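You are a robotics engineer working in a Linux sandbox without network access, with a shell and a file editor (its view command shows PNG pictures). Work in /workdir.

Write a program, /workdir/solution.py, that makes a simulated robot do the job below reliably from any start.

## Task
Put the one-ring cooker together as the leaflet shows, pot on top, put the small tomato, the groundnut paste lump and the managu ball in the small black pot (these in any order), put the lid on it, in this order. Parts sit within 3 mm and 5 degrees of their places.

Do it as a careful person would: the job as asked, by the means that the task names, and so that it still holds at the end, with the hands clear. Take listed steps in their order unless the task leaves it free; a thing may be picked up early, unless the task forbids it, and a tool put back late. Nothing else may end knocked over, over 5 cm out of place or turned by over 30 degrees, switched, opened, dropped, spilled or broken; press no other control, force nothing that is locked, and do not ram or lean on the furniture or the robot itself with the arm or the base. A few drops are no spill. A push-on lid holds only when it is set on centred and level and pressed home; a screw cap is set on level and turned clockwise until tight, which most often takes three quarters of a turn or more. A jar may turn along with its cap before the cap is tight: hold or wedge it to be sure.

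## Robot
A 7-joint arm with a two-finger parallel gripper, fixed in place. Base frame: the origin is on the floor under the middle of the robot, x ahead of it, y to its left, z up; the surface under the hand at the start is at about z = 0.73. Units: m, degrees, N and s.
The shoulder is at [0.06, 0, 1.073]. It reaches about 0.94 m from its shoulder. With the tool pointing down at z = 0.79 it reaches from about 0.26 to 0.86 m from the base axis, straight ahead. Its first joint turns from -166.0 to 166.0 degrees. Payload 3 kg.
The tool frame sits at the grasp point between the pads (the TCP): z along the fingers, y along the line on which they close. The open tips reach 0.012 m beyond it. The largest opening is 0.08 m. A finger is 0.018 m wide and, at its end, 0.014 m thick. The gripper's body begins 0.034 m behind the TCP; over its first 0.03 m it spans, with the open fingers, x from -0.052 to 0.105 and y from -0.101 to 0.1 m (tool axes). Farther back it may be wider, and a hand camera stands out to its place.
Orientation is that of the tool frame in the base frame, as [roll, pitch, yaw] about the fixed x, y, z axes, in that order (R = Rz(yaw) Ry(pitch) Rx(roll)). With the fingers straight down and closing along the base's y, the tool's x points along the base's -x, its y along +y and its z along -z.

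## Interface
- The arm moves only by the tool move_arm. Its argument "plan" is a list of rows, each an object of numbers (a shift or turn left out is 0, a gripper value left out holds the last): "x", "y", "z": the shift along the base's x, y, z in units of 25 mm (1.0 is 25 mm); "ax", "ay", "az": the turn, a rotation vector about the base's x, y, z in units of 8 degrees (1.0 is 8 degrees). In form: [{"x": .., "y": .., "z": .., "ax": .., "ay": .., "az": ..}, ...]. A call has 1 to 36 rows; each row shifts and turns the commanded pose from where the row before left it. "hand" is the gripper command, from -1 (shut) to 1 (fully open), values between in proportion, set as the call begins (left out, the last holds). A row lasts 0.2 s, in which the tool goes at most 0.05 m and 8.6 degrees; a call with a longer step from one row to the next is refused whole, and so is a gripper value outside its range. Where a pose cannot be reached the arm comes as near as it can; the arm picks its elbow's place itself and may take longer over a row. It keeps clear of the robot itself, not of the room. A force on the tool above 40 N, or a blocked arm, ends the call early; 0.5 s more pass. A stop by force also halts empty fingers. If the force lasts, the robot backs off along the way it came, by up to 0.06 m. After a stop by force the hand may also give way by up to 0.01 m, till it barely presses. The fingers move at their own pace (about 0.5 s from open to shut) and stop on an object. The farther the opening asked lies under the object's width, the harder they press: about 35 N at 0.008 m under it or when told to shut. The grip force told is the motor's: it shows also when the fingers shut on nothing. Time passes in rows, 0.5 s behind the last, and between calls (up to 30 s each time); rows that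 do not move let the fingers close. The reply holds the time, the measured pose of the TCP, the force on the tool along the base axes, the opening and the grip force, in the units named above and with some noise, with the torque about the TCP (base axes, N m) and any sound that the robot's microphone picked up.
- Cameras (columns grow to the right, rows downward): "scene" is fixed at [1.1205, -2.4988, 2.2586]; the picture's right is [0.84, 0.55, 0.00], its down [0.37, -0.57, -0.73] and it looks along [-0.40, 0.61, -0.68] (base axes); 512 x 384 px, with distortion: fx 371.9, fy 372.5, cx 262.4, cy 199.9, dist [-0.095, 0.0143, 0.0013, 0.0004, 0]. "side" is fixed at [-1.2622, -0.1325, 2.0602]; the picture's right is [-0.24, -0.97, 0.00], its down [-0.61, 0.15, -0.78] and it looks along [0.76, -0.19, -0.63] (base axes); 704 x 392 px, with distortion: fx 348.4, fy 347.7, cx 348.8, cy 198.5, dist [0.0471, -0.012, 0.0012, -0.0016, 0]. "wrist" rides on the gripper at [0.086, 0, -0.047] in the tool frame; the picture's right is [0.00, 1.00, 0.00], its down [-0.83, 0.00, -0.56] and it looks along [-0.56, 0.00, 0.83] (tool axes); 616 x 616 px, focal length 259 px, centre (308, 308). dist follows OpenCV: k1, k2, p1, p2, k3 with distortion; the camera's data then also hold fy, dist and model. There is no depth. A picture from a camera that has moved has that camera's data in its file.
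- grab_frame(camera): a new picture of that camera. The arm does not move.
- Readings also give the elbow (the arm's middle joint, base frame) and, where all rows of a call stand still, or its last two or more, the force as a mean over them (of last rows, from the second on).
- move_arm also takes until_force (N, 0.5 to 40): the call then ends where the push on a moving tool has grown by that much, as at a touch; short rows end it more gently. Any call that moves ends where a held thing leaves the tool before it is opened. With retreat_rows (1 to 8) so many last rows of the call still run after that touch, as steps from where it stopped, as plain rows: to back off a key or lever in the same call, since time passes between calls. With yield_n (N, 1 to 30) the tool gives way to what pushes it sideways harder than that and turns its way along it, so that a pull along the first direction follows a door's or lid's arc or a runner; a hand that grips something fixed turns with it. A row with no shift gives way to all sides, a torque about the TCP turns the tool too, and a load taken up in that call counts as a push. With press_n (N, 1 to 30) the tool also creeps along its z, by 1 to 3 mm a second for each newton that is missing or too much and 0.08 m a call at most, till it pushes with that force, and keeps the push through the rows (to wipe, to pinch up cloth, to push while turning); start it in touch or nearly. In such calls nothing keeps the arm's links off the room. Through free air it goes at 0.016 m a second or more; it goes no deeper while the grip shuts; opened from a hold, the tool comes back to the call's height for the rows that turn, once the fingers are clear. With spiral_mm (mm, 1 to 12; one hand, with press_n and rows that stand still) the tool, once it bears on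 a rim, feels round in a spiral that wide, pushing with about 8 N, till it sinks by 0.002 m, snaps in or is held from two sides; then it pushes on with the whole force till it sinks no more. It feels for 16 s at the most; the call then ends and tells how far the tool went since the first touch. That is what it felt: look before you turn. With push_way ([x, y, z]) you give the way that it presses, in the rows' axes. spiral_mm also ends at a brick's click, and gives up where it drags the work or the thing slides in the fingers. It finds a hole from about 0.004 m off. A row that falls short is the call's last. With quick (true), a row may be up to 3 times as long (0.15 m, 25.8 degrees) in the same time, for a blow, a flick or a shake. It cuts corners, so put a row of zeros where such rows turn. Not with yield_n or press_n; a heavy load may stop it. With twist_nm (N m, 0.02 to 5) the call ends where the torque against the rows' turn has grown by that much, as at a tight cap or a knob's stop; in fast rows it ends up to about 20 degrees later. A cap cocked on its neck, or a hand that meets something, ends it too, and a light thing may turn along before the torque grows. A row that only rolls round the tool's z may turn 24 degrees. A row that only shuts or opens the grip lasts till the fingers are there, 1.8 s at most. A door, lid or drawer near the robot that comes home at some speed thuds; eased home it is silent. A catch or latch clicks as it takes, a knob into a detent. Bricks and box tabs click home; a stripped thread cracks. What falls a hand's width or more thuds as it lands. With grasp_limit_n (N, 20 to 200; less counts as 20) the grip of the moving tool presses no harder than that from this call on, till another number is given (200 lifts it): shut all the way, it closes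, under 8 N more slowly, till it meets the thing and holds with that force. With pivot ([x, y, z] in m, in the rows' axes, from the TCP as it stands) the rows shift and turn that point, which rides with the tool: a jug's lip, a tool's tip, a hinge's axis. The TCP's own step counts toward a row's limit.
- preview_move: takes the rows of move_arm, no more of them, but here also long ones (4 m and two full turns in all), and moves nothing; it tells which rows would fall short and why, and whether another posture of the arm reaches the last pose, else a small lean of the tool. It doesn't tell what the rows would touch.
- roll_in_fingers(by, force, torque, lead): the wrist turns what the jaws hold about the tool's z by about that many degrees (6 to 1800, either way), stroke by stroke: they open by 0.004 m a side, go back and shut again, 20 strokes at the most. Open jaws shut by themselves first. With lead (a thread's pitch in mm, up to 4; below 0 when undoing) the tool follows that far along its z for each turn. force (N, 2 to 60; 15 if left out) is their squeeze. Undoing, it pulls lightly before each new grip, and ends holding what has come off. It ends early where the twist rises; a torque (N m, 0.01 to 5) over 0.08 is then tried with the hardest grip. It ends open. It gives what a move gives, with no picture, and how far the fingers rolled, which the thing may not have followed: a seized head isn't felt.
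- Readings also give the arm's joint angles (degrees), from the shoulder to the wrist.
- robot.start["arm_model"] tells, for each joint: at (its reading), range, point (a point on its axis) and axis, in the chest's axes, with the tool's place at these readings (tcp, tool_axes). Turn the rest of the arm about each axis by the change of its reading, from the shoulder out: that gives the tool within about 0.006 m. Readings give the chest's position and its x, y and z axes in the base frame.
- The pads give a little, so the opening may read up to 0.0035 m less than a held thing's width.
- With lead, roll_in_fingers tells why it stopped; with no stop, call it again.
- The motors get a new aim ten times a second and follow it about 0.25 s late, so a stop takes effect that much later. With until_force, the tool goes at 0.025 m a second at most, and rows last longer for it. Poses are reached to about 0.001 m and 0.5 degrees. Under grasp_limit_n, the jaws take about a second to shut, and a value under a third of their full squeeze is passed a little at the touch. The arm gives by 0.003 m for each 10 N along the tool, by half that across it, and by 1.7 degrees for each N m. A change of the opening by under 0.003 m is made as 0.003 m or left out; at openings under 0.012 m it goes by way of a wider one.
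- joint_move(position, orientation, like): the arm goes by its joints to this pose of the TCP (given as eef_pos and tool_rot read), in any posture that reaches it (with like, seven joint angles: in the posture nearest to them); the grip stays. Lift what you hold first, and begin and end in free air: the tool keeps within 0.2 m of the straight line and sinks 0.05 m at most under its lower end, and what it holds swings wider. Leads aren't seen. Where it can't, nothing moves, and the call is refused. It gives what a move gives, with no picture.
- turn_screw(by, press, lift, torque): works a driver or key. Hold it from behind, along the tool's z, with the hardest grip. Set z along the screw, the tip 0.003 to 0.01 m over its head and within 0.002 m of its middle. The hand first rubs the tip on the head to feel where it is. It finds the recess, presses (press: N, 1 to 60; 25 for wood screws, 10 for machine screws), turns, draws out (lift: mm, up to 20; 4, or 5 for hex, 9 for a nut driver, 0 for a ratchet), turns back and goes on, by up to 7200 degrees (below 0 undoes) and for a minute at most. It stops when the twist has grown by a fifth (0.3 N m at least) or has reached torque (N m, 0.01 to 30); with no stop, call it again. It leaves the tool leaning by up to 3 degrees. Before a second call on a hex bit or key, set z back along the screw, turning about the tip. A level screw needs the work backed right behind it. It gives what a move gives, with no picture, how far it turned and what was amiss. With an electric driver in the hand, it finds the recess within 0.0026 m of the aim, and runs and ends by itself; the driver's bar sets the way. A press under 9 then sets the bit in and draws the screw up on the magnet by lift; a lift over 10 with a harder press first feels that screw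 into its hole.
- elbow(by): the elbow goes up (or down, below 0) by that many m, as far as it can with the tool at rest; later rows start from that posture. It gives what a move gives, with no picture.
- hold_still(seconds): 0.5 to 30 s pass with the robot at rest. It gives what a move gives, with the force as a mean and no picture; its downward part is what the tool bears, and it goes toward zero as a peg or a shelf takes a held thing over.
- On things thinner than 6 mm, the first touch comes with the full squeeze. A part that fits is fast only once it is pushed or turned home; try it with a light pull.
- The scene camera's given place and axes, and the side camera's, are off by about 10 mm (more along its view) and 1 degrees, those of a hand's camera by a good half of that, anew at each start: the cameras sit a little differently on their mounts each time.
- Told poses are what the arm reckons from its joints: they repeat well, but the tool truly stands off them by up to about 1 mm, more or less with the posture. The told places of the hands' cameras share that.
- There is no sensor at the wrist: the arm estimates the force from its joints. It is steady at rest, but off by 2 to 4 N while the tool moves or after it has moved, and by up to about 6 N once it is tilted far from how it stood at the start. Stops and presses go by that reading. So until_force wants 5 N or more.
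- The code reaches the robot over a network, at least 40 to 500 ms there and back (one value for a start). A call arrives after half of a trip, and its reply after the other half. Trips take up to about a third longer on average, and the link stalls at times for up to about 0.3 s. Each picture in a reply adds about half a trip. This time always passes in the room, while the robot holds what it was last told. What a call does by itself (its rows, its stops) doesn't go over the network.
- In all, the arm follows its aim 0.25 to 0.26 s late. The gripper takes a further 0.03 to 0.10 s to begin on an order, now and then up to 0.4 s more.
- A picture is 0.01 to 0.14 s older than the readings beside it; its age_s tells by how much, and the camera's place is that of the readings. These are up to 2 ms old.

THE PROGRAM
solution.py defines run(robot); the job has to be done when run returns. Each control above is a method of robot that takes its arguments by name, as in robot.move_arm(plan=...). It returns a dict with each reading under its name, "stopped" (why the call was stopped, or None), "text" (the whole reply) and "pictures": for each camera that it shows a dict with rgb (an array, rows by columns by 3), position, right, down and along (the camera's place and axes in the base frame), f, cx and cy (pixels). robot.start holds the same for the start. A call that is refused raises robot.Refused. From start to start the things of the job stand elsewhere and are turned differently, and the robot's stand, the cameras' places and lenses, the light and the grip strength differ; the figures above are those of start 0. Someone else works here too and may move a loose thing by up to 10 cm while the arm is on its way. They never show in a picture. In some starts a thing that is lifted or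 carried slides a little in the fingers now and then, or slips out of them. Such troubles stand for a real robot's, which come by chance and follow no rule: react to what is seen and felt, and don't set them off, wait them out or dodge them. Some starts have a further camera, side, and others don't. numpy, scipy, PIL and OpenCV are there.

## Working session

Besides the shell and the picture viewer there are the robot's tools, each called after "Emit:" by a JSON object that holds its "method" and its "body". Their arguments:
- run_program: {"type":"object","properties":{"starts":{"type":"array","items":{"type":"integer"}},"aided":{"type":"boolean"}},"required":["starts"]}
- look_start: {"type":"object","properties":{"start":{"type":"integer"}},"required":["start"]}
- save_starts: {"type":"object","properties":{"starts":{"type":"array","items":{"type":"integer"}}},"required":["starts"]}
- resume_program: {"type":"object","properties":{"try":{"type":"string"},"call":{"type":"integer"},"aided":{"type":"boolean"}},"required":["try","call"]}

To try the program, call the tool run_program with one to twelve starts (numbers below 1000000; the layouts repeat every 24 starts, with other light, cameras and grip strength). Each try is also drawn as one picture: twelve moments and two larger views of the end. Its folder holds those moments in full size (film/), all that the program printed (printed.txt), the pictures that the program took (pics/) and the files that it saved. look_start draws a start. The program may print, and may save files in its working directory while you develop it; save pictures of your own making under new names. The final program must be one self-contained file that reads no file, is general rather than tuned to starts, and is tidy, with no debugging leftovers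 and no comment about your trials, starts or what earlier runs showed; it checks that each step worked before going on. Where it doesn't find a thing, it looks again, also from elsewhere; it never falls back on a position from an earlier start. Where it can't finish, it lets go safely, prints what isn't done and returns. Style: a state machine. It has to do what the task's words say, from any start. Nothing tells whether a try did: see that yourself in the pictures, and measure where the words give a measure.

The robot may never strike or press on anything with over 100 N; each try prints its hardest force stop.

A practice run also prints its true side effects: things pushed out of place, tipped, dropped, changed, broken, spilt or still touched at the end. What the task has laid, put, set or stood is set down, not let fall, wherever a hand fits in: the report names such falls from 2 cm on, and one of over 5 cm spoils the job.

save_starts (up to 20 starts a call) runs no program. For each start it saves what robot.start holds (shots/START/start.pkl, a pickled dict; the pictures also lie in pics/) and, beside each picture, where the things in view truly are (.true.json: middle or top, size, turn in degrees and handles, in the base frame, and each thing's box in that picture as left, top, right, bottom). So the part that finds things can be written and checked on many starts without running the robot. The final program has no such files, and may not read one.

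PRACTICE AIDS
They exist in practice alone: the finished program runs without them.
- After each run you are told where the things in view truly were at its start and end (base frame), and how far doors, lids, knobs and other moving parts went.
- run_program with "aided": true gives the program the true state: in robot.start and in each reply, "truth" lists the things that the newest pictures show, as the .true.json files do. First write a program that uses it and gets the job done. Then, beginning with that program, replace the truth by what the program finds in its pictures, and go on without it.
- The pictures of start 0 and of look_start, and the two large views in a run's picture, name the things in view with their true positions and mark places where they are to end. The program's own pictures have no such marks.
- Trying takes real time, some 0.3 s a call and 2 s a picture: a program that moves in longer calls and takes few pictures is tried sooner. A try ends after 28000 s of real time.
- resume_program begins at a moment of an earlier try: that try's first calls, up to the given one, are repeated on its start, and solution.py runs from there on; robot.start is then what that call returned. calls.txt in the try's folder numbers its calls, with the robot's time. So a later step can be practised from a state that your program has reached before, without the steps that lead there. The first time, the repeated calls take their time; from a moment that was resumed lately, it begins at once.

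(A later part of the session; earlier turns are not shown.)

Emit:
{"method": "run_program", "body": {"starts": [2]}}

```text
start 2: the program ran to its end; ended at 93 s after 68 calls; force stops 2, the hardest at 40 N; side effects: none; picture: runs/004_start2/film.png
truly, at the start (base frame, m): burner crown middle [0.784, 0.22, 0.74], turned 37.0 degrees; little burner cap middle [0.877, 0.307, 0.737], turned -13.0 degrees; square pan support middle [0.61, 0.265, 0.753], turned 0.0 degrees; small black pot middle [0.589, -0.257, 0.769], turned -176.0 degrees; small tomato middle [0.556, 0.122, 0.757], turned 25.0 degrees; groundnut paste lump middle [0.571, -0.037, 0.755], turned -85.0 degrees; managu ball middle [0.563, 0.043, 0.758], turned -85.0 degrees; steel pot lid middle [0.805, -0.252, 0.75], turned -90.0 degrees; prep board middle [0.563, 0.042, 0.734], turned -85.0 degrees; one-ring cooker middle [0.748, -0.02, 0.769], turned -90.0 degrees; crank grip middle [0.655, 0.39, 0.758], turned -90.0 degrees; upper burr middle [0.565, 0.415, 0.74], turned -90.0 degrees
truly, at the end (base frame, m): burner crown middle [0.784, 0.22, 0.74], turned 37.0 degrees; little burner cap middle [0.877, 0.307, 0.737], turned -13.0 degrees; square pan support middle [0.61, 0.265, 0.753], turned 0.0 degrees; small black pot middle [0.589, -0.257, 0.769], turned -176.0 degrees; small tomato middle [0.556, 0.122, 0.757], turned 25.0 degrees; groundnut paste lump middle [0.571, -0.037, 0.755], turned -85.0 degrees; managu ball middle [0.563, 0.043, 0.758], turned -85.0 degrees; steel pot lid middle [0.805, -0.252, 0.75], turned -90.0 degrees; prep board middle [0.563, 0.042, 0.734], turned -85.0 degrees; one-ring cooker middle [0.748, -0.02, 0.769], turned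 -90.0 degrees
] 0.25 None [0.5, 0.9, 1.9] [10.0, 11.3, -9.8, 158.2, -59.4, 21.1, 58.1] []
PROBE side -20 0.0298 stopped in row 8: the force on the tool changed by as much as was asked; the commanded pose now lies on the row's line, as far along as the tool got [2.6, 1.0, 1.4] [-0.1, 0.26, -0.08] 65.8
go [0.4  0.   0.82] -> [ 3.995e-01 -7.000e-04  8.197e-01] 0.22 None [1.9, 1.8, -0.2] [9.6, 3.0, -8.2, 161.2, -52.1, 25.2, 50.8] []
go [0.4   0.    0.785] -> [ 4.007e-01 -2.000e-04  7.853e-01] 0.22 None [3.1, 1.2, 2.5] [13.8, 12.5, -7.4, 155.7, -63.3, 32.1, 67.1] []
PROBE side -30 0.0378 stopped in row 6: the force on the tool changed by as much as was asked; the commanded pose now lies on the row's line, as far along as the tool got [2.7, 1.6, 2.1] [0.02, 0.32, -0.13] 69.7
go [0.4  0.   0.82] -> [ 4.002e-01 -2.000e-04  8.204e-01] 0.2 None [1.3, -0.7, 0.7] [13.5, 4.8, -6.3, 158.4, -57.2, 35.4, 60.1] []
go [0.4   0.    0.785] -> [4.003e-01 3.000e-04 7.841e-01] 0.28 None [-2.0, -1.2, 0.2] [-55.4, 17.2, 49.8, 161.4, 34.3, 11.8, -40.7] []
PROBE side 20 0.0298 stopped in row 8: the force on the tool changed by as much as was asked; the commanded pose now lies on the row's line, as far along as the tool got [-0.8, 1.8, -1.2] [-0.09, -0.19, -0.06] 74.9
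go [0.4  0.   0.82] -> [3.997e-01 5.000e-04 8.198e-01] 0.51 None [-1.0, -0.3, -1.7] [-65.6, 5.9, 62.6, 162.3, 44.6, 21.3, -45.7] []
go [0.4   0.    0.785] -> [0.4009 0.0009 0.7851] 0.42 None [-1.3, 0.6, 2.7] [-65.5, 21.3, 54.1, 158.8, 38.5, 19.6, -50.2] []
PROBE side 30 0.0376 stopped in row 6: the force on the tool changed by as much as was asked; the commanded pose now lies on the row's line, as far along as the tool got [-1.5, -0.8, 0.4] [0.04, -0.17, 0.04] 78.7
go [0.4  0.   0.82] -> [0.4001 0.     0.8202] 0.14 None [-2.6, 0.8, -2.4] [-73.9, 10.5, 64.5, 159.9, 46.1, 28.7, -52.7] []
go [0.4  0.   0.82] -> [ 4.003e-01 -5.000e-04  8.201e-01] 0.32 None [2.0, 0.1, 1.9] [-48.1, 2.8, 45.3, 166.3, -10.0, 11.6, 7.0] []
0.5 0.0601 0.1
0 0.0399 0.0
-0.5 0.0199 0.0
-1 0.0 33.6
go [0.38 0.   0.76] -> [3.800e-01 7.000e-04 7.597e-01] 0.46 None [1.5, -1.1, -1.3] [-20.7, 17.7, 7.0, 161.2, -58.4, 2.7, 44.0] []
PROBE down shut 0.0124 stopped in row 6: the force on the tool changed by as much as was asked; the commanded pose now lies on the row's line, as far along as the tool got [1.3, 0.5, 1.7] [-0.1, 0.01, 0.13] 91.2
go [0.38 0.   0.82] -> [ 3.794e-01 -1.000e-04  8.198e-01] 0.54 None [0.0, 0.1, 1.4] [-53.5, -0.5, 54.5, 169.9, 4.7, 10.2, -3.6] []
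```

```bash
cd /workdir; grep -v '^go' $(ls -d runs/* | tail -1)/printed.txt; ls $(ls -d runs/* | tail -1)/pics
```

```text
still [0.4196, 0.0003, 0.9] [-180.0, 0.0, 180.0] [-0.4, 0.8, 0.7] 2.4
still [0.4196, 0.0003, 0.9] [-180.0, 0.0, 180.0] [-0.2, 0.8, 0.8] 3.4
x+.5mm [0.4207, 0.0003, 0.8999] [-180.0, 0.0, 180.0] [-0.1, 0.6, 0.2] 4.2
x+.5mm [0.4207, 0.0003, 0.9] [-180.0, 0.0, 180.0] [-0.2, 0.6, 0.3] 5.0
x+.5mm [0.4216, 0.0003, 0.8999] [-180.0, 0.0, 180.0] [-0.1, 0.0, 0.1] 5.8
y+1mm [0.4216, 0.0014, 0.9] [-180.0, 0.0, 180.0] [0.1, -0.2, -1.0] 6.6
y+1mm [0.4215, 0.0023, 0.9] [-180.0, 0.0, 180.0] [0.8, -0.9, -0.8] 7.4
y+1mm [0.4215, 0.0032, 0.9] [-180.0, 0.0, 180.0] [0.7, -1.2, -0.6] 8.2
y-10mm [0.4215, -0.0067, 0.9] [-180.0, 0.0, 180.0] [1.8, -0.5, 0.1] 9.0
y-10mm [0.4217, -0.0171, 0.8999] [-180.0, 0.0, 180.0] [0.7, 2.2, 0.5] 9.8
y-10mm [0.4216, -0.027, 0.8999] [-180.0, 0.0, 180.0] [0.9, 1.2, 0.4] 10.6
PROBE down 0.0125 stopped in row 7: the force on the tool passed its limit at 40 N (the readings are from after the stop); the commanded pose is now the measured one [0.7, 0.7, 0.2] [-0.03, 0.04, 0.05] 14.1
PROBE camera up 15 0.0145 stopped in row 12: the force on the tool changed by as much as was asked; the commanded pose now lies on the row's line, as far along as the tool got [1.4, -0.5, -0.9] [-0.11, 0.23, -0.03] 19.4
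PROBE camera up 25 0.015 stopped in row 12: the force on the tool changed by as much as was asked; the commanded pose now lies on the row's line, as far along as the tool got [1.6, 2.4, -1.6] [-0.22, 0.4, 0.25] 24.4
PROBE camera up 35 0.0151 stopped in row 12: the force on the tool changed by as much as was asked; the commanded pose now lies on the row's line, as far along as the tool got [2.0, 0.7, 0.8] [-0.18, 0.23, -0.02] 29.4
PROBE camera up 45 0.0152 stopped in row 12: the force on the tool changed by as much as was asked; the commanded pose now lies on the row's line, as far along as the tool got [2.3, 1.3, 1.5] [-0.16, 0.45, 0.14] 34.3
PROBE camera up 55 0.0165 stopped in row 12: the force on the tool changed by as much as was asked; the commanded pose now lies on the row's line, as far along as the tool got [2.5, 1.2, 3.7] [-0.01, 0.22, 0.15] 39.2
PROBE camera down 10 0.0145 stopped in row 12: the force on the tool passed its limit at 40 N (the readings are from after the stop); the commanded pose is now the measured one [-0.4, -0.9, 0.6] [0.29, -0.08, 0.1] 46.5
PROBE camera down 15 0.0143 stopped in row 12: the force on the tool changed by as much as was asked; the commanded pose now lies on the row's line, as far along as the tool got [1.2, -0.5, 3.6] [0.11, 0.06, 0.17] 51.5
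PROBE camera down 20 0.0147 stopped in row 12: the force on the tool changed by as much as was asked; the commanded pose now lies on the row's line, as far along as the tool got [1.4, -1.4, 1.8] [0.33, 0.11, 0.15] 56.4
PROBE camera down 25 0.0438 None [2.4, -1.5, 3.5] [0.3, 0.23, 0.16] 59.8
PROBE side -20 0.0298 stopped in row 8: the force on the tool changed by as much as was asked; the commanded pose now lies on the row's line, as far along as the tool got [2.6, 1.0, 1.4] [-0.1, 0.26, -0.08] 65.8
PROBE side -30 0.0378 stopped in row 6: the force on the tool changed by as much as was asked; the commanded pose now lies on the row's line, as far along as the tool got [2.7, 1.6, 2.1] [0.02, 0.32, -0.13] 69.7
PROBE side 20 0.0298 stopped in row 8: the force on the tool changed by as much as was asked; the commanded pose now lies on the row's line, as far along as the tool got [-0.8, 1.8, -1.2] [-0.09, -0.19, -0.06] 74.9
PROBE side 30 0.0376 stopped in row 6: the force on the tool changed by as much as was asked; the commanded pose now lies on the row's line, as far along as the tool got [-1.5, -0.8, 0.4] [0.04, -0.17, 0.04] 78.7
0.5 0.0601 0.1
0 0.0399 0.0
-0.5 0.0199 0.0
-1 0.0 33.6
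PROBE down shut 0.0124 stopped in row 6: the force on the tool changed by as much as was asked; the commanded pose now lies on the row's line, as far along as the tool got [1.3, 0.5, 1.7] [-0.1, 0.01, 0.13] 91.2
000_scene.json
000_scene.png
000_side.json
000_side.png
000_wrist.json
000_wrist.png
072_wrist.json
072_wrist.png
075_wrist.json
075_wrist.png
077_wrist.json
077_wrist.png
079_wrist.json
079_wrist.png
```

```bash
cd /workdir; cat > dev/base.py <<'E'
import numpy as np, cv2, json, pickle
from scipy.spatial.transform import Rotation as Rot
CAM_P=np.array([0.086,0,-0.047]); CAM_A=np.array([-0.5623,0,0.8269])
SH=np.array([0.06,0,1.073]); DOWN=np.diag([-1.,1,-1])
def rot_of(r): return Rot.from_euler('xyz',r['tool_rot'],degrees=True).as_matrix()
def unit(a): return np.array([np.cos(np.radians(a)),np.sin(np.radians(a))])
def azim(p): return np.degrees(np.arctan2(p[1],p[0]-SH[0]))
def orient(spin,lean=(0,0)):
    return (Rot.from_rotvec([lean[1],-lean[0],0],degrees=True)*Rot.from_euler('z',spin,degrees=True)).as_matrix()@DOWN
def split(p,R):
    z=R[:,2]; h=np.hypot(z[0],z[1]); lean=z[:2]/max(h,1e-9)*np.degrees(np.arctan2(h,-z[2]))
    M=Rot.from_rotvec([lean[1],-lean[0],0],degrees=True).as_matrix().T@R@DOWN
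    spin=np.degrees(np.arctan2(M[1,0],M[0,0])); mid=azim(p)+45
    return mid+(spin-mid+180)%360-180,lean
class Arm:
    def __init__(s,robot):
        s.r=robot; s.take(robot.start); s.n=0
    def take(s,r):
        s.last=r; s.p=np.array(r['eef_pos']); s.R=rot_of(r); return r
    def rows(s,p,R,step=0.04,turn=7.5):
        p=np.array(p,float); s0,l0=split(s.p,s.R); s1,l1=split(p,R)
        n=int(max(1,np.ceil(np.linalg.norm(p-s.p)/step),np.ceil((abs(s1-s0)+np.linalg.norm(l1-l0))/turn)))
        d=(p-s.p)/n/0.025; out=[]; Rp=s.R
        for i in range(1,n+1):
            Ri=orient(s0+(s1-s0)*i/n,l0+(l1-l0)*i/n); rv=Rot.from_matrix(Ri@Rp.T).as_rotvec(degrees=True)/8; Rp=Ri
            out.append(dict(zip(('x','y','z','ax','ay','az'),map(float,[*d,*rv]))))
        return out
    def go(s,p,R=None,step=0.04,tag='go',**kw):
        R=s.R if R is None else R
        rows=s.rows(p,R,step)
        for i in range(0,len(rows),36):
            s.take(s.r.move_arm(plan=rows[i:i+36],**kw))
            if s.last['stopped']: break
        L=s.last
        print(tag,np.round(p,4),'err',np.round((s.p-p)*1000,1),np.round(np.degrees(Rot.from_matrix(R@s.R.T).magnitude()),1),(L['stopped'] or '')[:70],'F',L['force'],'M',L['moment'],'g',L['opening'],L['finger_force'],np.round(L['joint angles']).astype(int),L['time_s'])
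        return L
    def fine(s,p,R):
        for i in range(3):
            s.go(p,R)
            if np.linalg.norm(s.p-p)<0.0005: break
    def hand(s,w,**kw):
        L=s.take(s.r.move_arm(plan=[{}]*3,hand=float(np.clip(w/0.04-1,-1,1)),**kw)); print('hand',w,L['opening'],L['finger_force'],'F',L['force'],L['stopped']); return L
    def pic(s,tag=''):
        r=s.r.grab_frame(camera='wrist'); s.n+=1
        d=dict(r['pictures']['wrist']); d.update(tag=tag,reading={k:v for k,v in s.last.items() if k not in('pictures','truth','text')},truth=r.get('truth'))
        pickle.dump(d,open(f'v{s.n:03d}.pkl','wb')); print('PIC',s.n,tag); return r
    def view(s,target,dist,R,tag=''):
        s.go(np.array(target)-dist*(R@CAM_A)-R@CAM_P,R); return s.pic(tag)
E
cat dev/base.py > solution.py; cat >> solution.py <<'E'
def run(robot):
    a=Arm(robot)
    c=np.array([0.748,-0.02,0.79])
    for az in (45,0,-45):
        a.go([*(SH[:2]+0.45*unit(az)),1.12],orient(az)); a.pic('survey')
    a.view(c,0.30,orient(0),'cooker')
    a.view(c,0.25,orient(-80),'cooker')
    a.view(c,0.19,orient(-45),'cooker')
    a.view(c,0.19,orient(0,(-15,0)),'cooker')
    a.view(c,0.19,orient(45),'cooker')
    a.view(c,0.25,orient(90),'cooker')
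    a.view(c,0.26,orient(135,(20,0)),'cooker')
    a.view(c,0.26,orient(180,(34,0)),'cooker')
    a.view(c,0.17,orient(180,(34,0)),'cooker')
    a.view(c,0.14,orient(180,(20,0)),'cooker')
    a.go([0.7,0.15,0.95],orient(195,30*unit(15)))
    a.view([0.784,0.22,0.745],0.12,orient(197,34*unit(17)),'crown')
    a.view([0.84,0.28,0.745],0.13,orient(197,34*unit(17)),'cap')
    a.go([0.7,0.2,0.92],orient(110))
    a.view([0.784,0.22,0.745],0.15,orient(110),'crown')
    a.view([0.61,0.265,0.75],0.22,orient(110),'support')
    a.view([0.61,0.265,0.75],0.2,orient(45),'support')
    a.view([0.61,0.265,0.75],0.2,orient(0,(-25,0)),'support')
    a.view([0.563,0.043,0.75],0.17,orient(0,(-25,0)),'food')
    a.view([0.563,0.043,0.75],0.19,orient(0),'food')
    a.go([0.55,-0.1,0.97],orient(0))
    a.view([0.589,-0.257,0.79],0.22,orient(-20,-25*unit(-20)),'pot')
    a.view([0.589,-0.257,0.79],0.22,orient(-90),'pot')
    a.view([0.589,-0.257,0.79],0.22,orient(45),'pot')
    a.go([0.7,-0.25,0.97],orient(0))
    a.view([0.805,-0.252,0.75],0.22,orient(-20),'lid')
    a.view([0.805,-0.252,0.75],0.2,orient(-100),'lid')
E
```

```text
(no output)
```

Emit:
{"method": "run_program", "body": {"starts": [2], "aided": true}}

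```text
start 2: the program ran to its end; ended at 70 s after 56 calls; force stops 0; side effects: none; picture: runs/005_start2/film.png
truly, at the start (base frame, m): burner crown middle [0.784, 0.22, 0.74], turned 37.0 degrees; little burner cap middle [0.877, 0.307, 0.737], turned -13.0 degrees; square pan support middle [0.61, 0.265, 0.753], turned 0.0 degrees; small black pot middle [0.589, -0.257, 0.769], turned -176.0 degrees; small tomato middle [0.556, 0.122, 0.757], turned 25.0 degrees; groundnut paste lump middle [0.571, -0.037, 0.755], turned -85.0 degrees; managu ball middle [0.563, 0.043, 0.758], turned -85.0 degrees; steel pot lid middle [0.805, -0.252, 0.75], turned -90.0 degrees; prep board middle [0.563, 0.042, 0.734], turned -85.0 degrees; one-ring cooker middle [0.748, -0.02, 0.769], turned -90.0 degrees; crank grip middle [0.655, 0.39, 0.758], turned -90.0 degrees; upper burr middle [0.565, 0.415, 0.74], turned -90.0 degrees
truly, at the end (base frame, m): little burner cap middle [0.877, 0.307, 0.737], turned -13.0 degrees; square pan support middle [0.61, 0.265, 0.753], turned 0.0 degrees; small black pot middle [0.589, -0.257, 0.769], turned -176.0 degrees; small tomato middle [0.556, 0.122, 0.757], turned 25.0 degrees; managu ball middle [0.563, 0.043, 0.758], turned -85.0 degrees; steel pot lid middle [0.805, -0.252, 0.75], turned -90.0 degrees; one-ring cooker middle [0.748, -0.02, 0.769], turned -90.0 degrees; leaflet middle [0.993, -0.012, 0.863], turned -89.0 degrees; sugar pot middle [0.825, -0.59, 0.759], turned -90.0 degrees; prep board middle [0.563, 0.042, 0.734], turned -85.0 degrees; sugar pot lid middle [0.695, -0.59, 0.745], turned -90.0 degrees
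95] err [-0.1 -0.7 -0.1] 0.5  F [1.0, -1.5, -1.6] M [0.2, -0.24, 0.12] g 0.08 0.1 [ -17   22   27  122  -35   10 -156] 31.8
go [0.7414 0.207  0.7779] err [0.6 0.  1.4] 0.3  F [-1.3, -0.9, 1.5] M [0.05, -0.2, 0.18] g 0.08 0.0 [  15   50   -5  102  -46   -9 -137] 33.4
PIC 14 crown
go [0.7974 0.267  0.7879] err [-1.1 -0.3 -0.6] 0.3  F [0.0, -0.3, 0.5] M [0.08, -0.26, 0.11] g 0.08 0.0 [  10   57    7   85  -43    5 -143] 34.7
PIC 15 cap
go [0.7  0.2  0.92] err [-0.7  0.8 -0.5] 0.6  F [1.8, 1.1, -0.8] M [-0.1, 0.15, 0.05] g 0.08 0.0 [  8  31  11  98  -7  52 -88] 38.9
go [0.7834 0.2216 0.822 ] err [ 0.5 -0.5  1.2] 0.1  F [0.7, -1.2, 0.8] M [0.22, 0.0, -0.01] g 0.08 0.2 [ 11  56   9  70  -9  55 -89] 40.3
PIC 16 crown
go [0.6229 0.2296 0.8849] err [-0.1  0.1 -1.5] 0.2  F [1.5, 0.5, -0.8] M [0.08, 0.02, 0.06] g 0.08 0.0 [ 12  25  11 115  -7  41 -83] 42.2
PIC 17 support
go [0.5913 0.2463 0.8684] err [ 0.3 -0.9 -0.1] 0.2  F [2.0, -0.7, 1.1] M [0.05, 0.22, 0.06] g 0.08 0.1 [ 24  23   1 120  -1  37 -20] 44.7
PIC 18 support
go [0.636  0.265  0.8685] err [-1.1  0.8 -0.7] 0.4  F [0.0, 1.8, -0.6] M [-0.17, 0.18, 0.16] g 0.08 0.1 [24 43 -2 83 11 78 17] 47.5
PIC 19 support
go [0.5939 0.043  0.8389] err [0.2 0.7 0.2] 0.3  F [0.8, 1.2, -2.9] M [-0.19, 0.4, -0.04] g 0.08 0.1 [ 14  31 -10 109   8  65  -1] 49.5
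PIC 20 food
go [0.5422 0.043  0.8601] err [ 0.5 -0.2  0.8] 0.4  F [1.7, -0.1, 0.7] M [0.0, 0.07, 0.03] g 0.08 0.1 [ 17  11 -12 140   5  28   1] 51.2
PIC 21 food
go [ 0.55 -0.1   0.97] err [ 0.5  0.2 -0.3] 0.2  F [1.5, -0.8, 0.4] M [0.18, 0.19, 0.0] g 0.08 0.1 [  8   0 -20 135   0  45 -11] 53.7
go [ 0.6105 -0.2648  0.9282] err [-0.2 -0.4 -0.8] 0.4  F [1.5, 1.3, -0.5] M [-0.28, 0.31, 0.03] g 0.08 0.1 [ -7  37 -24  87  10  84 -12] 55.6
PIC 22 pot
go [ 0.589  -0.2193  0.9249] err [ 0.9 -0.2  0.4] 0.3  F [2.6, -0.3, -0.1] M [0.13, 0.32, 0.02] g 0.08 0.0 [ 14  19 -38 121  17  45  56] 59.8
PIC 23 pot
go [ 0.5623 -0.2837  0.9249] err [-0.4 -1.   0.7] 0.4  F [0.5, 3.2, 0.5] M [-0.25, 0.0, -0.09] g 0.08 0.0 [-11  16 -19 121   8  43 -80] 64.1
PIC 24 pot
go [ 0.7  -0.25  0.97] err [ 0.  -0.1  0.1] 0.3  F [0.7, 0.0, 2.0] M [-0.01, 0.02, 0.12] g 0.08 0.0 [ -2  32 -24  91  14  60 -29] 66.1
go [ 0.7696 -0.2391  0.8849] err [ 0.8 -0.2  0.5] 0.4  F [0.7, 0.0, -0.1] M [0.03, 0.09, 0.06] g 0.08 0.1 [ -3  50 -23  73  20  60  -8] 67.3
PIC 25 lid
go [ 0.8096 -0.2259  0.8684] err [-0.1  0.1 -0.7] 0.2  F [-0.4, 0.0, 0.1] M [0.08, 0.0, 0.08] g 0.08 0.1 [  0  63 -32  56  30  68  72] 70.2
PIC 26 lid
```

```bash
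cd /workdir; R=$(ls -d runs/* | tail -1); ls $R | head -12; cut -c1-60 $R/printed.txt | grep -v PIC | awk '{print}' | head -0; python3 - <<'E'
import pickle
print({tuple(pickle.load(open(f'/workdir/shots/{i}/start.pkl','rb'))['chest position']) for i in range(24)})
E
```

```text
calls.txt
film
film.png
pics
printed.txt
solution.py
v001.pkl
v002.pkl
v003.pkl
v004.pkl
v005.pkl
v006.pkl
{(-0.0001, -0.0001, 1.0731), (-0.0, 0.0, 1.073), (0.0001, -0.0002, 1.073), (-0.0001, 0.0002, 1.0731), (-0.0001, -0.0, 1.0729), (0.0, -0.0001, 1.073), (0.0002, -0.0, 1.073), (-0.0001, 0.0001, 1.0732), (0.0002, -0.0001, 1.073), (-0.0, -0.0002, 1.0731), (-0.0002, -0.0001, 1.0728), (-0.0, 0.0001, 1.073), (0.0001, 0.0, 1.0729), (-0.0001, 0.0001, 1.0729), (-0.0, -0.0003, 1.073), (-0.0001, 0.0001, 1.073), (0.0001, -0.0001, 1.073), (-0.0, -0.0, 1.0731), (0.0001, 0.0001, 1.0731), (0.0001, -0.0001, 1.0729), (-0.0002, -0.0, 1.0729)}
```

```bash
cd /workdir; cat > dev/vm.py <<'E'
import sys,pickle,cv2,numpy as np,glob
def load(run,n): return pickle.load(open(glob.glob(f'/workdir/runs/{int(run):03d}_*')[0]+f'/v{int(n):03d}.pkl','rb'))
def tile(ims,out,cols):
    while len(ims)%cols: ims.append(np.zeros_like(ims[0]))
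    cv2.imwrite(out,np.vstack([np.hstack(ims[i:i+cols]) for i in range(0,len(ims),cols)]))
if __name__=='__main__':
    run,cols,scale=sys.argv[1],int(sys.argv[2]),float(sys.argv[3]); ims=[]
    for n in sys.argv[4:]:
        d=load(run,n); im=cv2.resize(d['rgb'][:,:,::-1],None,fx=scale,fy=scale,interpolation=cv2.INTER_AREA if scale<1 else cv2.INTER_CUBIC)
        cv2.putText(im,f"{n} {d['tag']}",(4,14),0,0.5,(0,255,255),1); ims.append(im)
    tile(ims,'/workdir/v/a.png',cols)
E
python3 dev/vm.py 5 3 1 1 2 3 12 14 15 19 22 26
```

```text
(no output)
```

View /workdir/v/a.png

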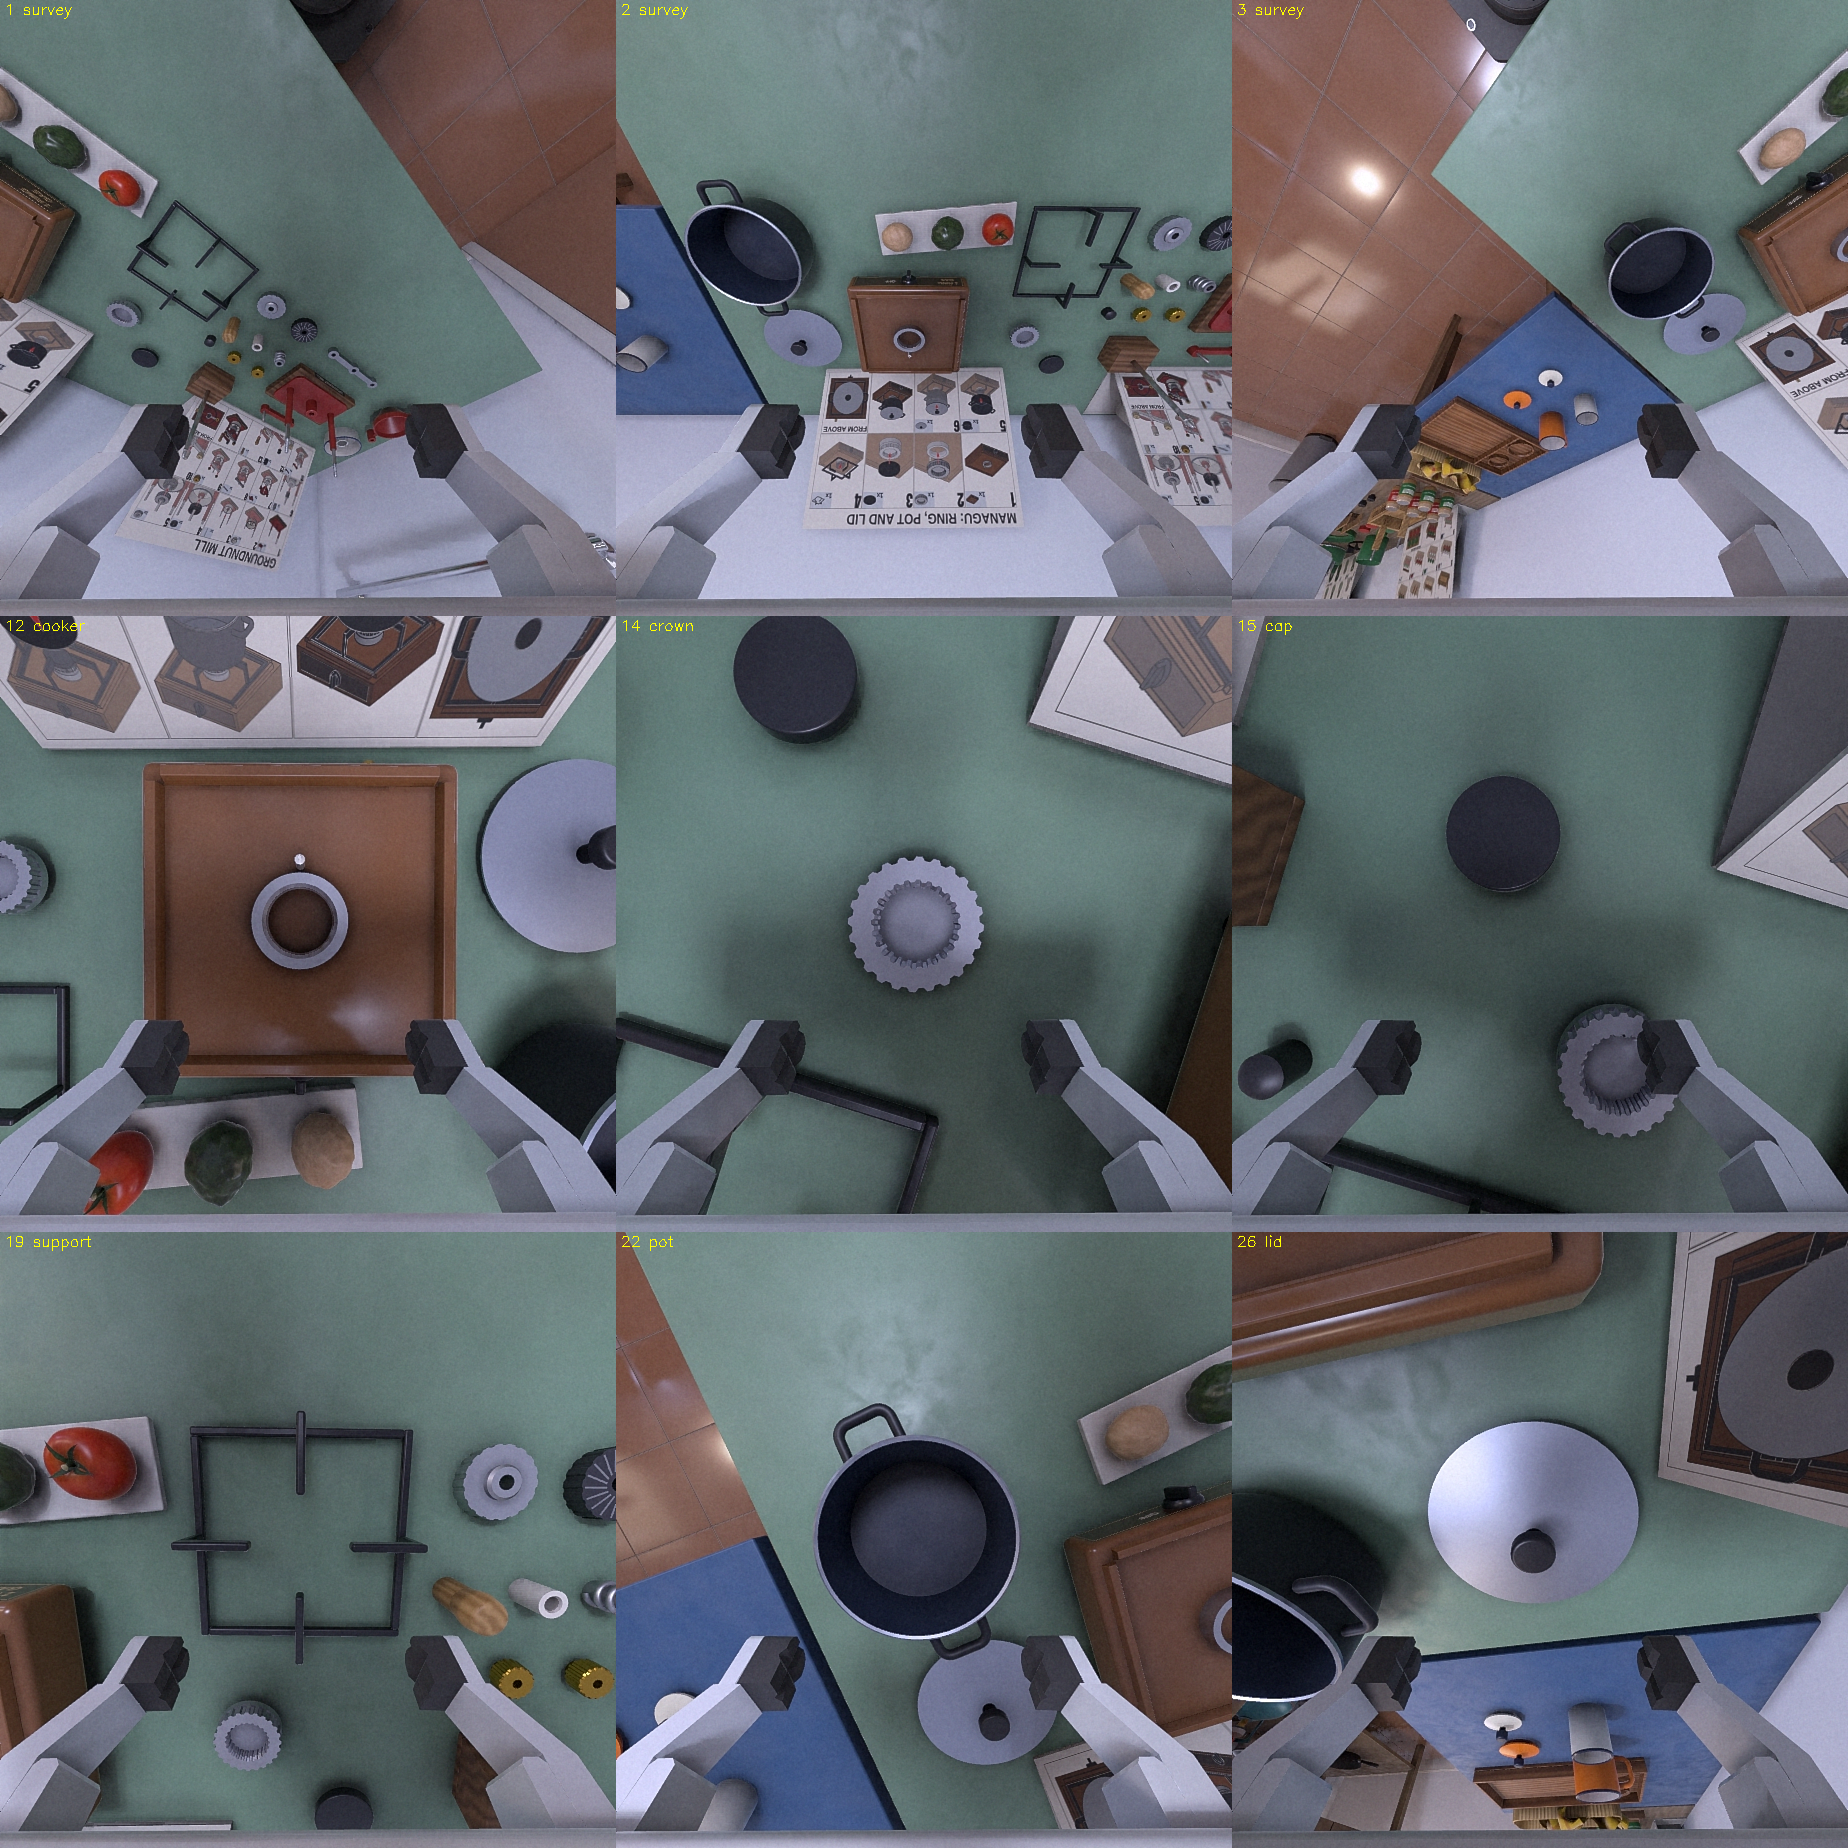

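```bash
cd /workdir; cat > dev/sift_cal.py <<'E'
import sys; sys.path.insert(0,'/workdir/dev')
from vm import *
from scipy.spatial.transform import Rotation as Rot
from scipy.optimize import least_squares
def cam(d,x):
    R=np.array([d['right'],d['down'],d['along']]).T
    u,_,v=np.linalg.svd(R); R=u@v
    return np.array(d['position'])+R@x[:3],R@Rot.from_rotvec(x[3:6]).as_matrix()
def calib(D,verbose=True):
    s=cv2.SIFT_create(contrastThreshold=0.02); F=[]
    m=np.full((616,616),255,np.uint8); m[555:]=0; m[385:,:205]=0; m[385:,395:]=0
    for d in D:
        k,e=s.detectAndCompute(cv2.cvtColor(d['rgb'],cv2.COLOR_RGB2GRAY),m); F.append((np.array([p.pt for p in k]),e))
    M=[]
    def ray(d,uv,x,off=0.25):
        c,R=cam(d,x); r=np.c_[(uv-308+0.5-off)/d['f'],np.ones(len(uv))]@R.T; return c,r/np.linalg.norm(r,axis=1)[:,None]
    def res(x,M):
        o=[]
        for i,j,a,b in M:
            c1,r1=ray(D[i],a,x);c2,r2=ray(D[j],b,x); n=np.cross(r1,r2); n/=np.linalg.norm(n,axis=1)[:,None]
            o.append(n@(c2-c1)*1000)
        return np.concatenate(o)
    for i in range(len(D)):
        for j in range(i):
            mm=[a for a,b in cv2.BFMatcher().knnMatch(F[i][1],F[j][1],k=2) if a.distance<0.65*b.distance]
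            if len(mm)<8: continue
            a=F[i][0][[q.queryIdx for q in mm]];b=F[j][0][[q.trainIdx for q in mm]]
            k=abs(res(np.zeros(6),[(i,j,a,b)]))<20
            if k.sum()>6: M.append((i,j,a[k],b[k]))
    x=np.zeros(6)
    for fs in (3,1,0.5):
        r=least_squares(res,x,args=(M,),loss='cauchy',f_scale=fs,x_scale=0.01); x=r.x
    if verbose: print(len(r.fun),'med',np.median(abs(r.fun)),np.round(x[:3]*1000,2),np.round(np.degrees(x[3:]),3))
    return x
if __name__=='__main__':
    D=[load(5,i) for i in range(1,27)]
    x=calib(D); np.save('/workdir/dev/x5.npy',x); calib(D[::2]); calib(D[1::2]); calib(D[3:13])
E
python3 dev/sift_cal.py
```

```text
1349 med 0.41037528233157966 [ 3.2  -0.86  3.58] [-0.295  0.325 -0.12 ]
200 med 0.23787253613740283 [ 3.2  -1.    4.19] [-0.322  0.322 -0.235]
356 med 0.4692644481649191 [ 3.33 -1.59  5.2 ] [-0.303  0.324 -0.03 ]
1010 med 0.3860418728741217 [ 3.14 -0.87  3.64] [-0.297  0.347 -0.222]
```

```bash
cd /workdir; cat > dev/ortho.py <<'E'
import sys; sys.path.insert(0,'/workdir/dev')
from sift_cal import *
def proj(d,x,P):
    c,R=cam(d,x); q=(P-c)@R; return q[...,:2]/q[...,2:]*d['f']+307.5
def ortho(d,x,c,U,V,half,n=600):
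    g=(np.arange(n)-n/2+0.5)/n*2*half
    P=np.array(c)+g[None,:,None]*np.array(U)+g[:,None,None]*np.array(V)
    uv=proj(d,x,P).astype(np.float32); im=cv2.remap(d['rgb'][:,:,::-1],uv[...,0],uv[...,1],cv2.INTER_CUBIC)
    im=(255*(im/255.)**0.7).astype(np.uint8)
    for t in np.arange(-20,21)*0.01:
        k=int(round(t/half*n/2+n/2-0.5))
        if 0<=k<n:
            L=14 if round(t*100)%5==0 else 6
            cv2.line(im,(k,n//2-L),(k,n//2+L),(0,255,255),1); cv2.line(im,(n//2-L,k),(n//2+L,k),(0,255,255),1)
    return im
if __name__=='__main__':
    x=np.load('/workdir/dev/x5.npy')
    X,Y,Z=np.eye(3)
    ims=[ortho(load(5,12),x,[0.75,-0.02,0.786],-Y,-X,0.125),ortho(load(5,12),x,[0.75,-0.02,0.80],-Y,-X,0.04),ortho(load(5,14),x,[0.784,0.22,0.751],-Y,-X,0.04),
     ortho(load(5,19),x,[0.61,0.265,0.776],-Y,-X,0.1),ortho(load(5,17),x,[0.61,0.265,0.73],Y,-Z,0.1),ortho(load(5,22),x,[0.589,-0.257,0.80],-Y,-X,0.125)]
    tile(ims,'/workdir/v/a.png',3)
E
python3 dev/ortho.py
```

```text
(no output)
```

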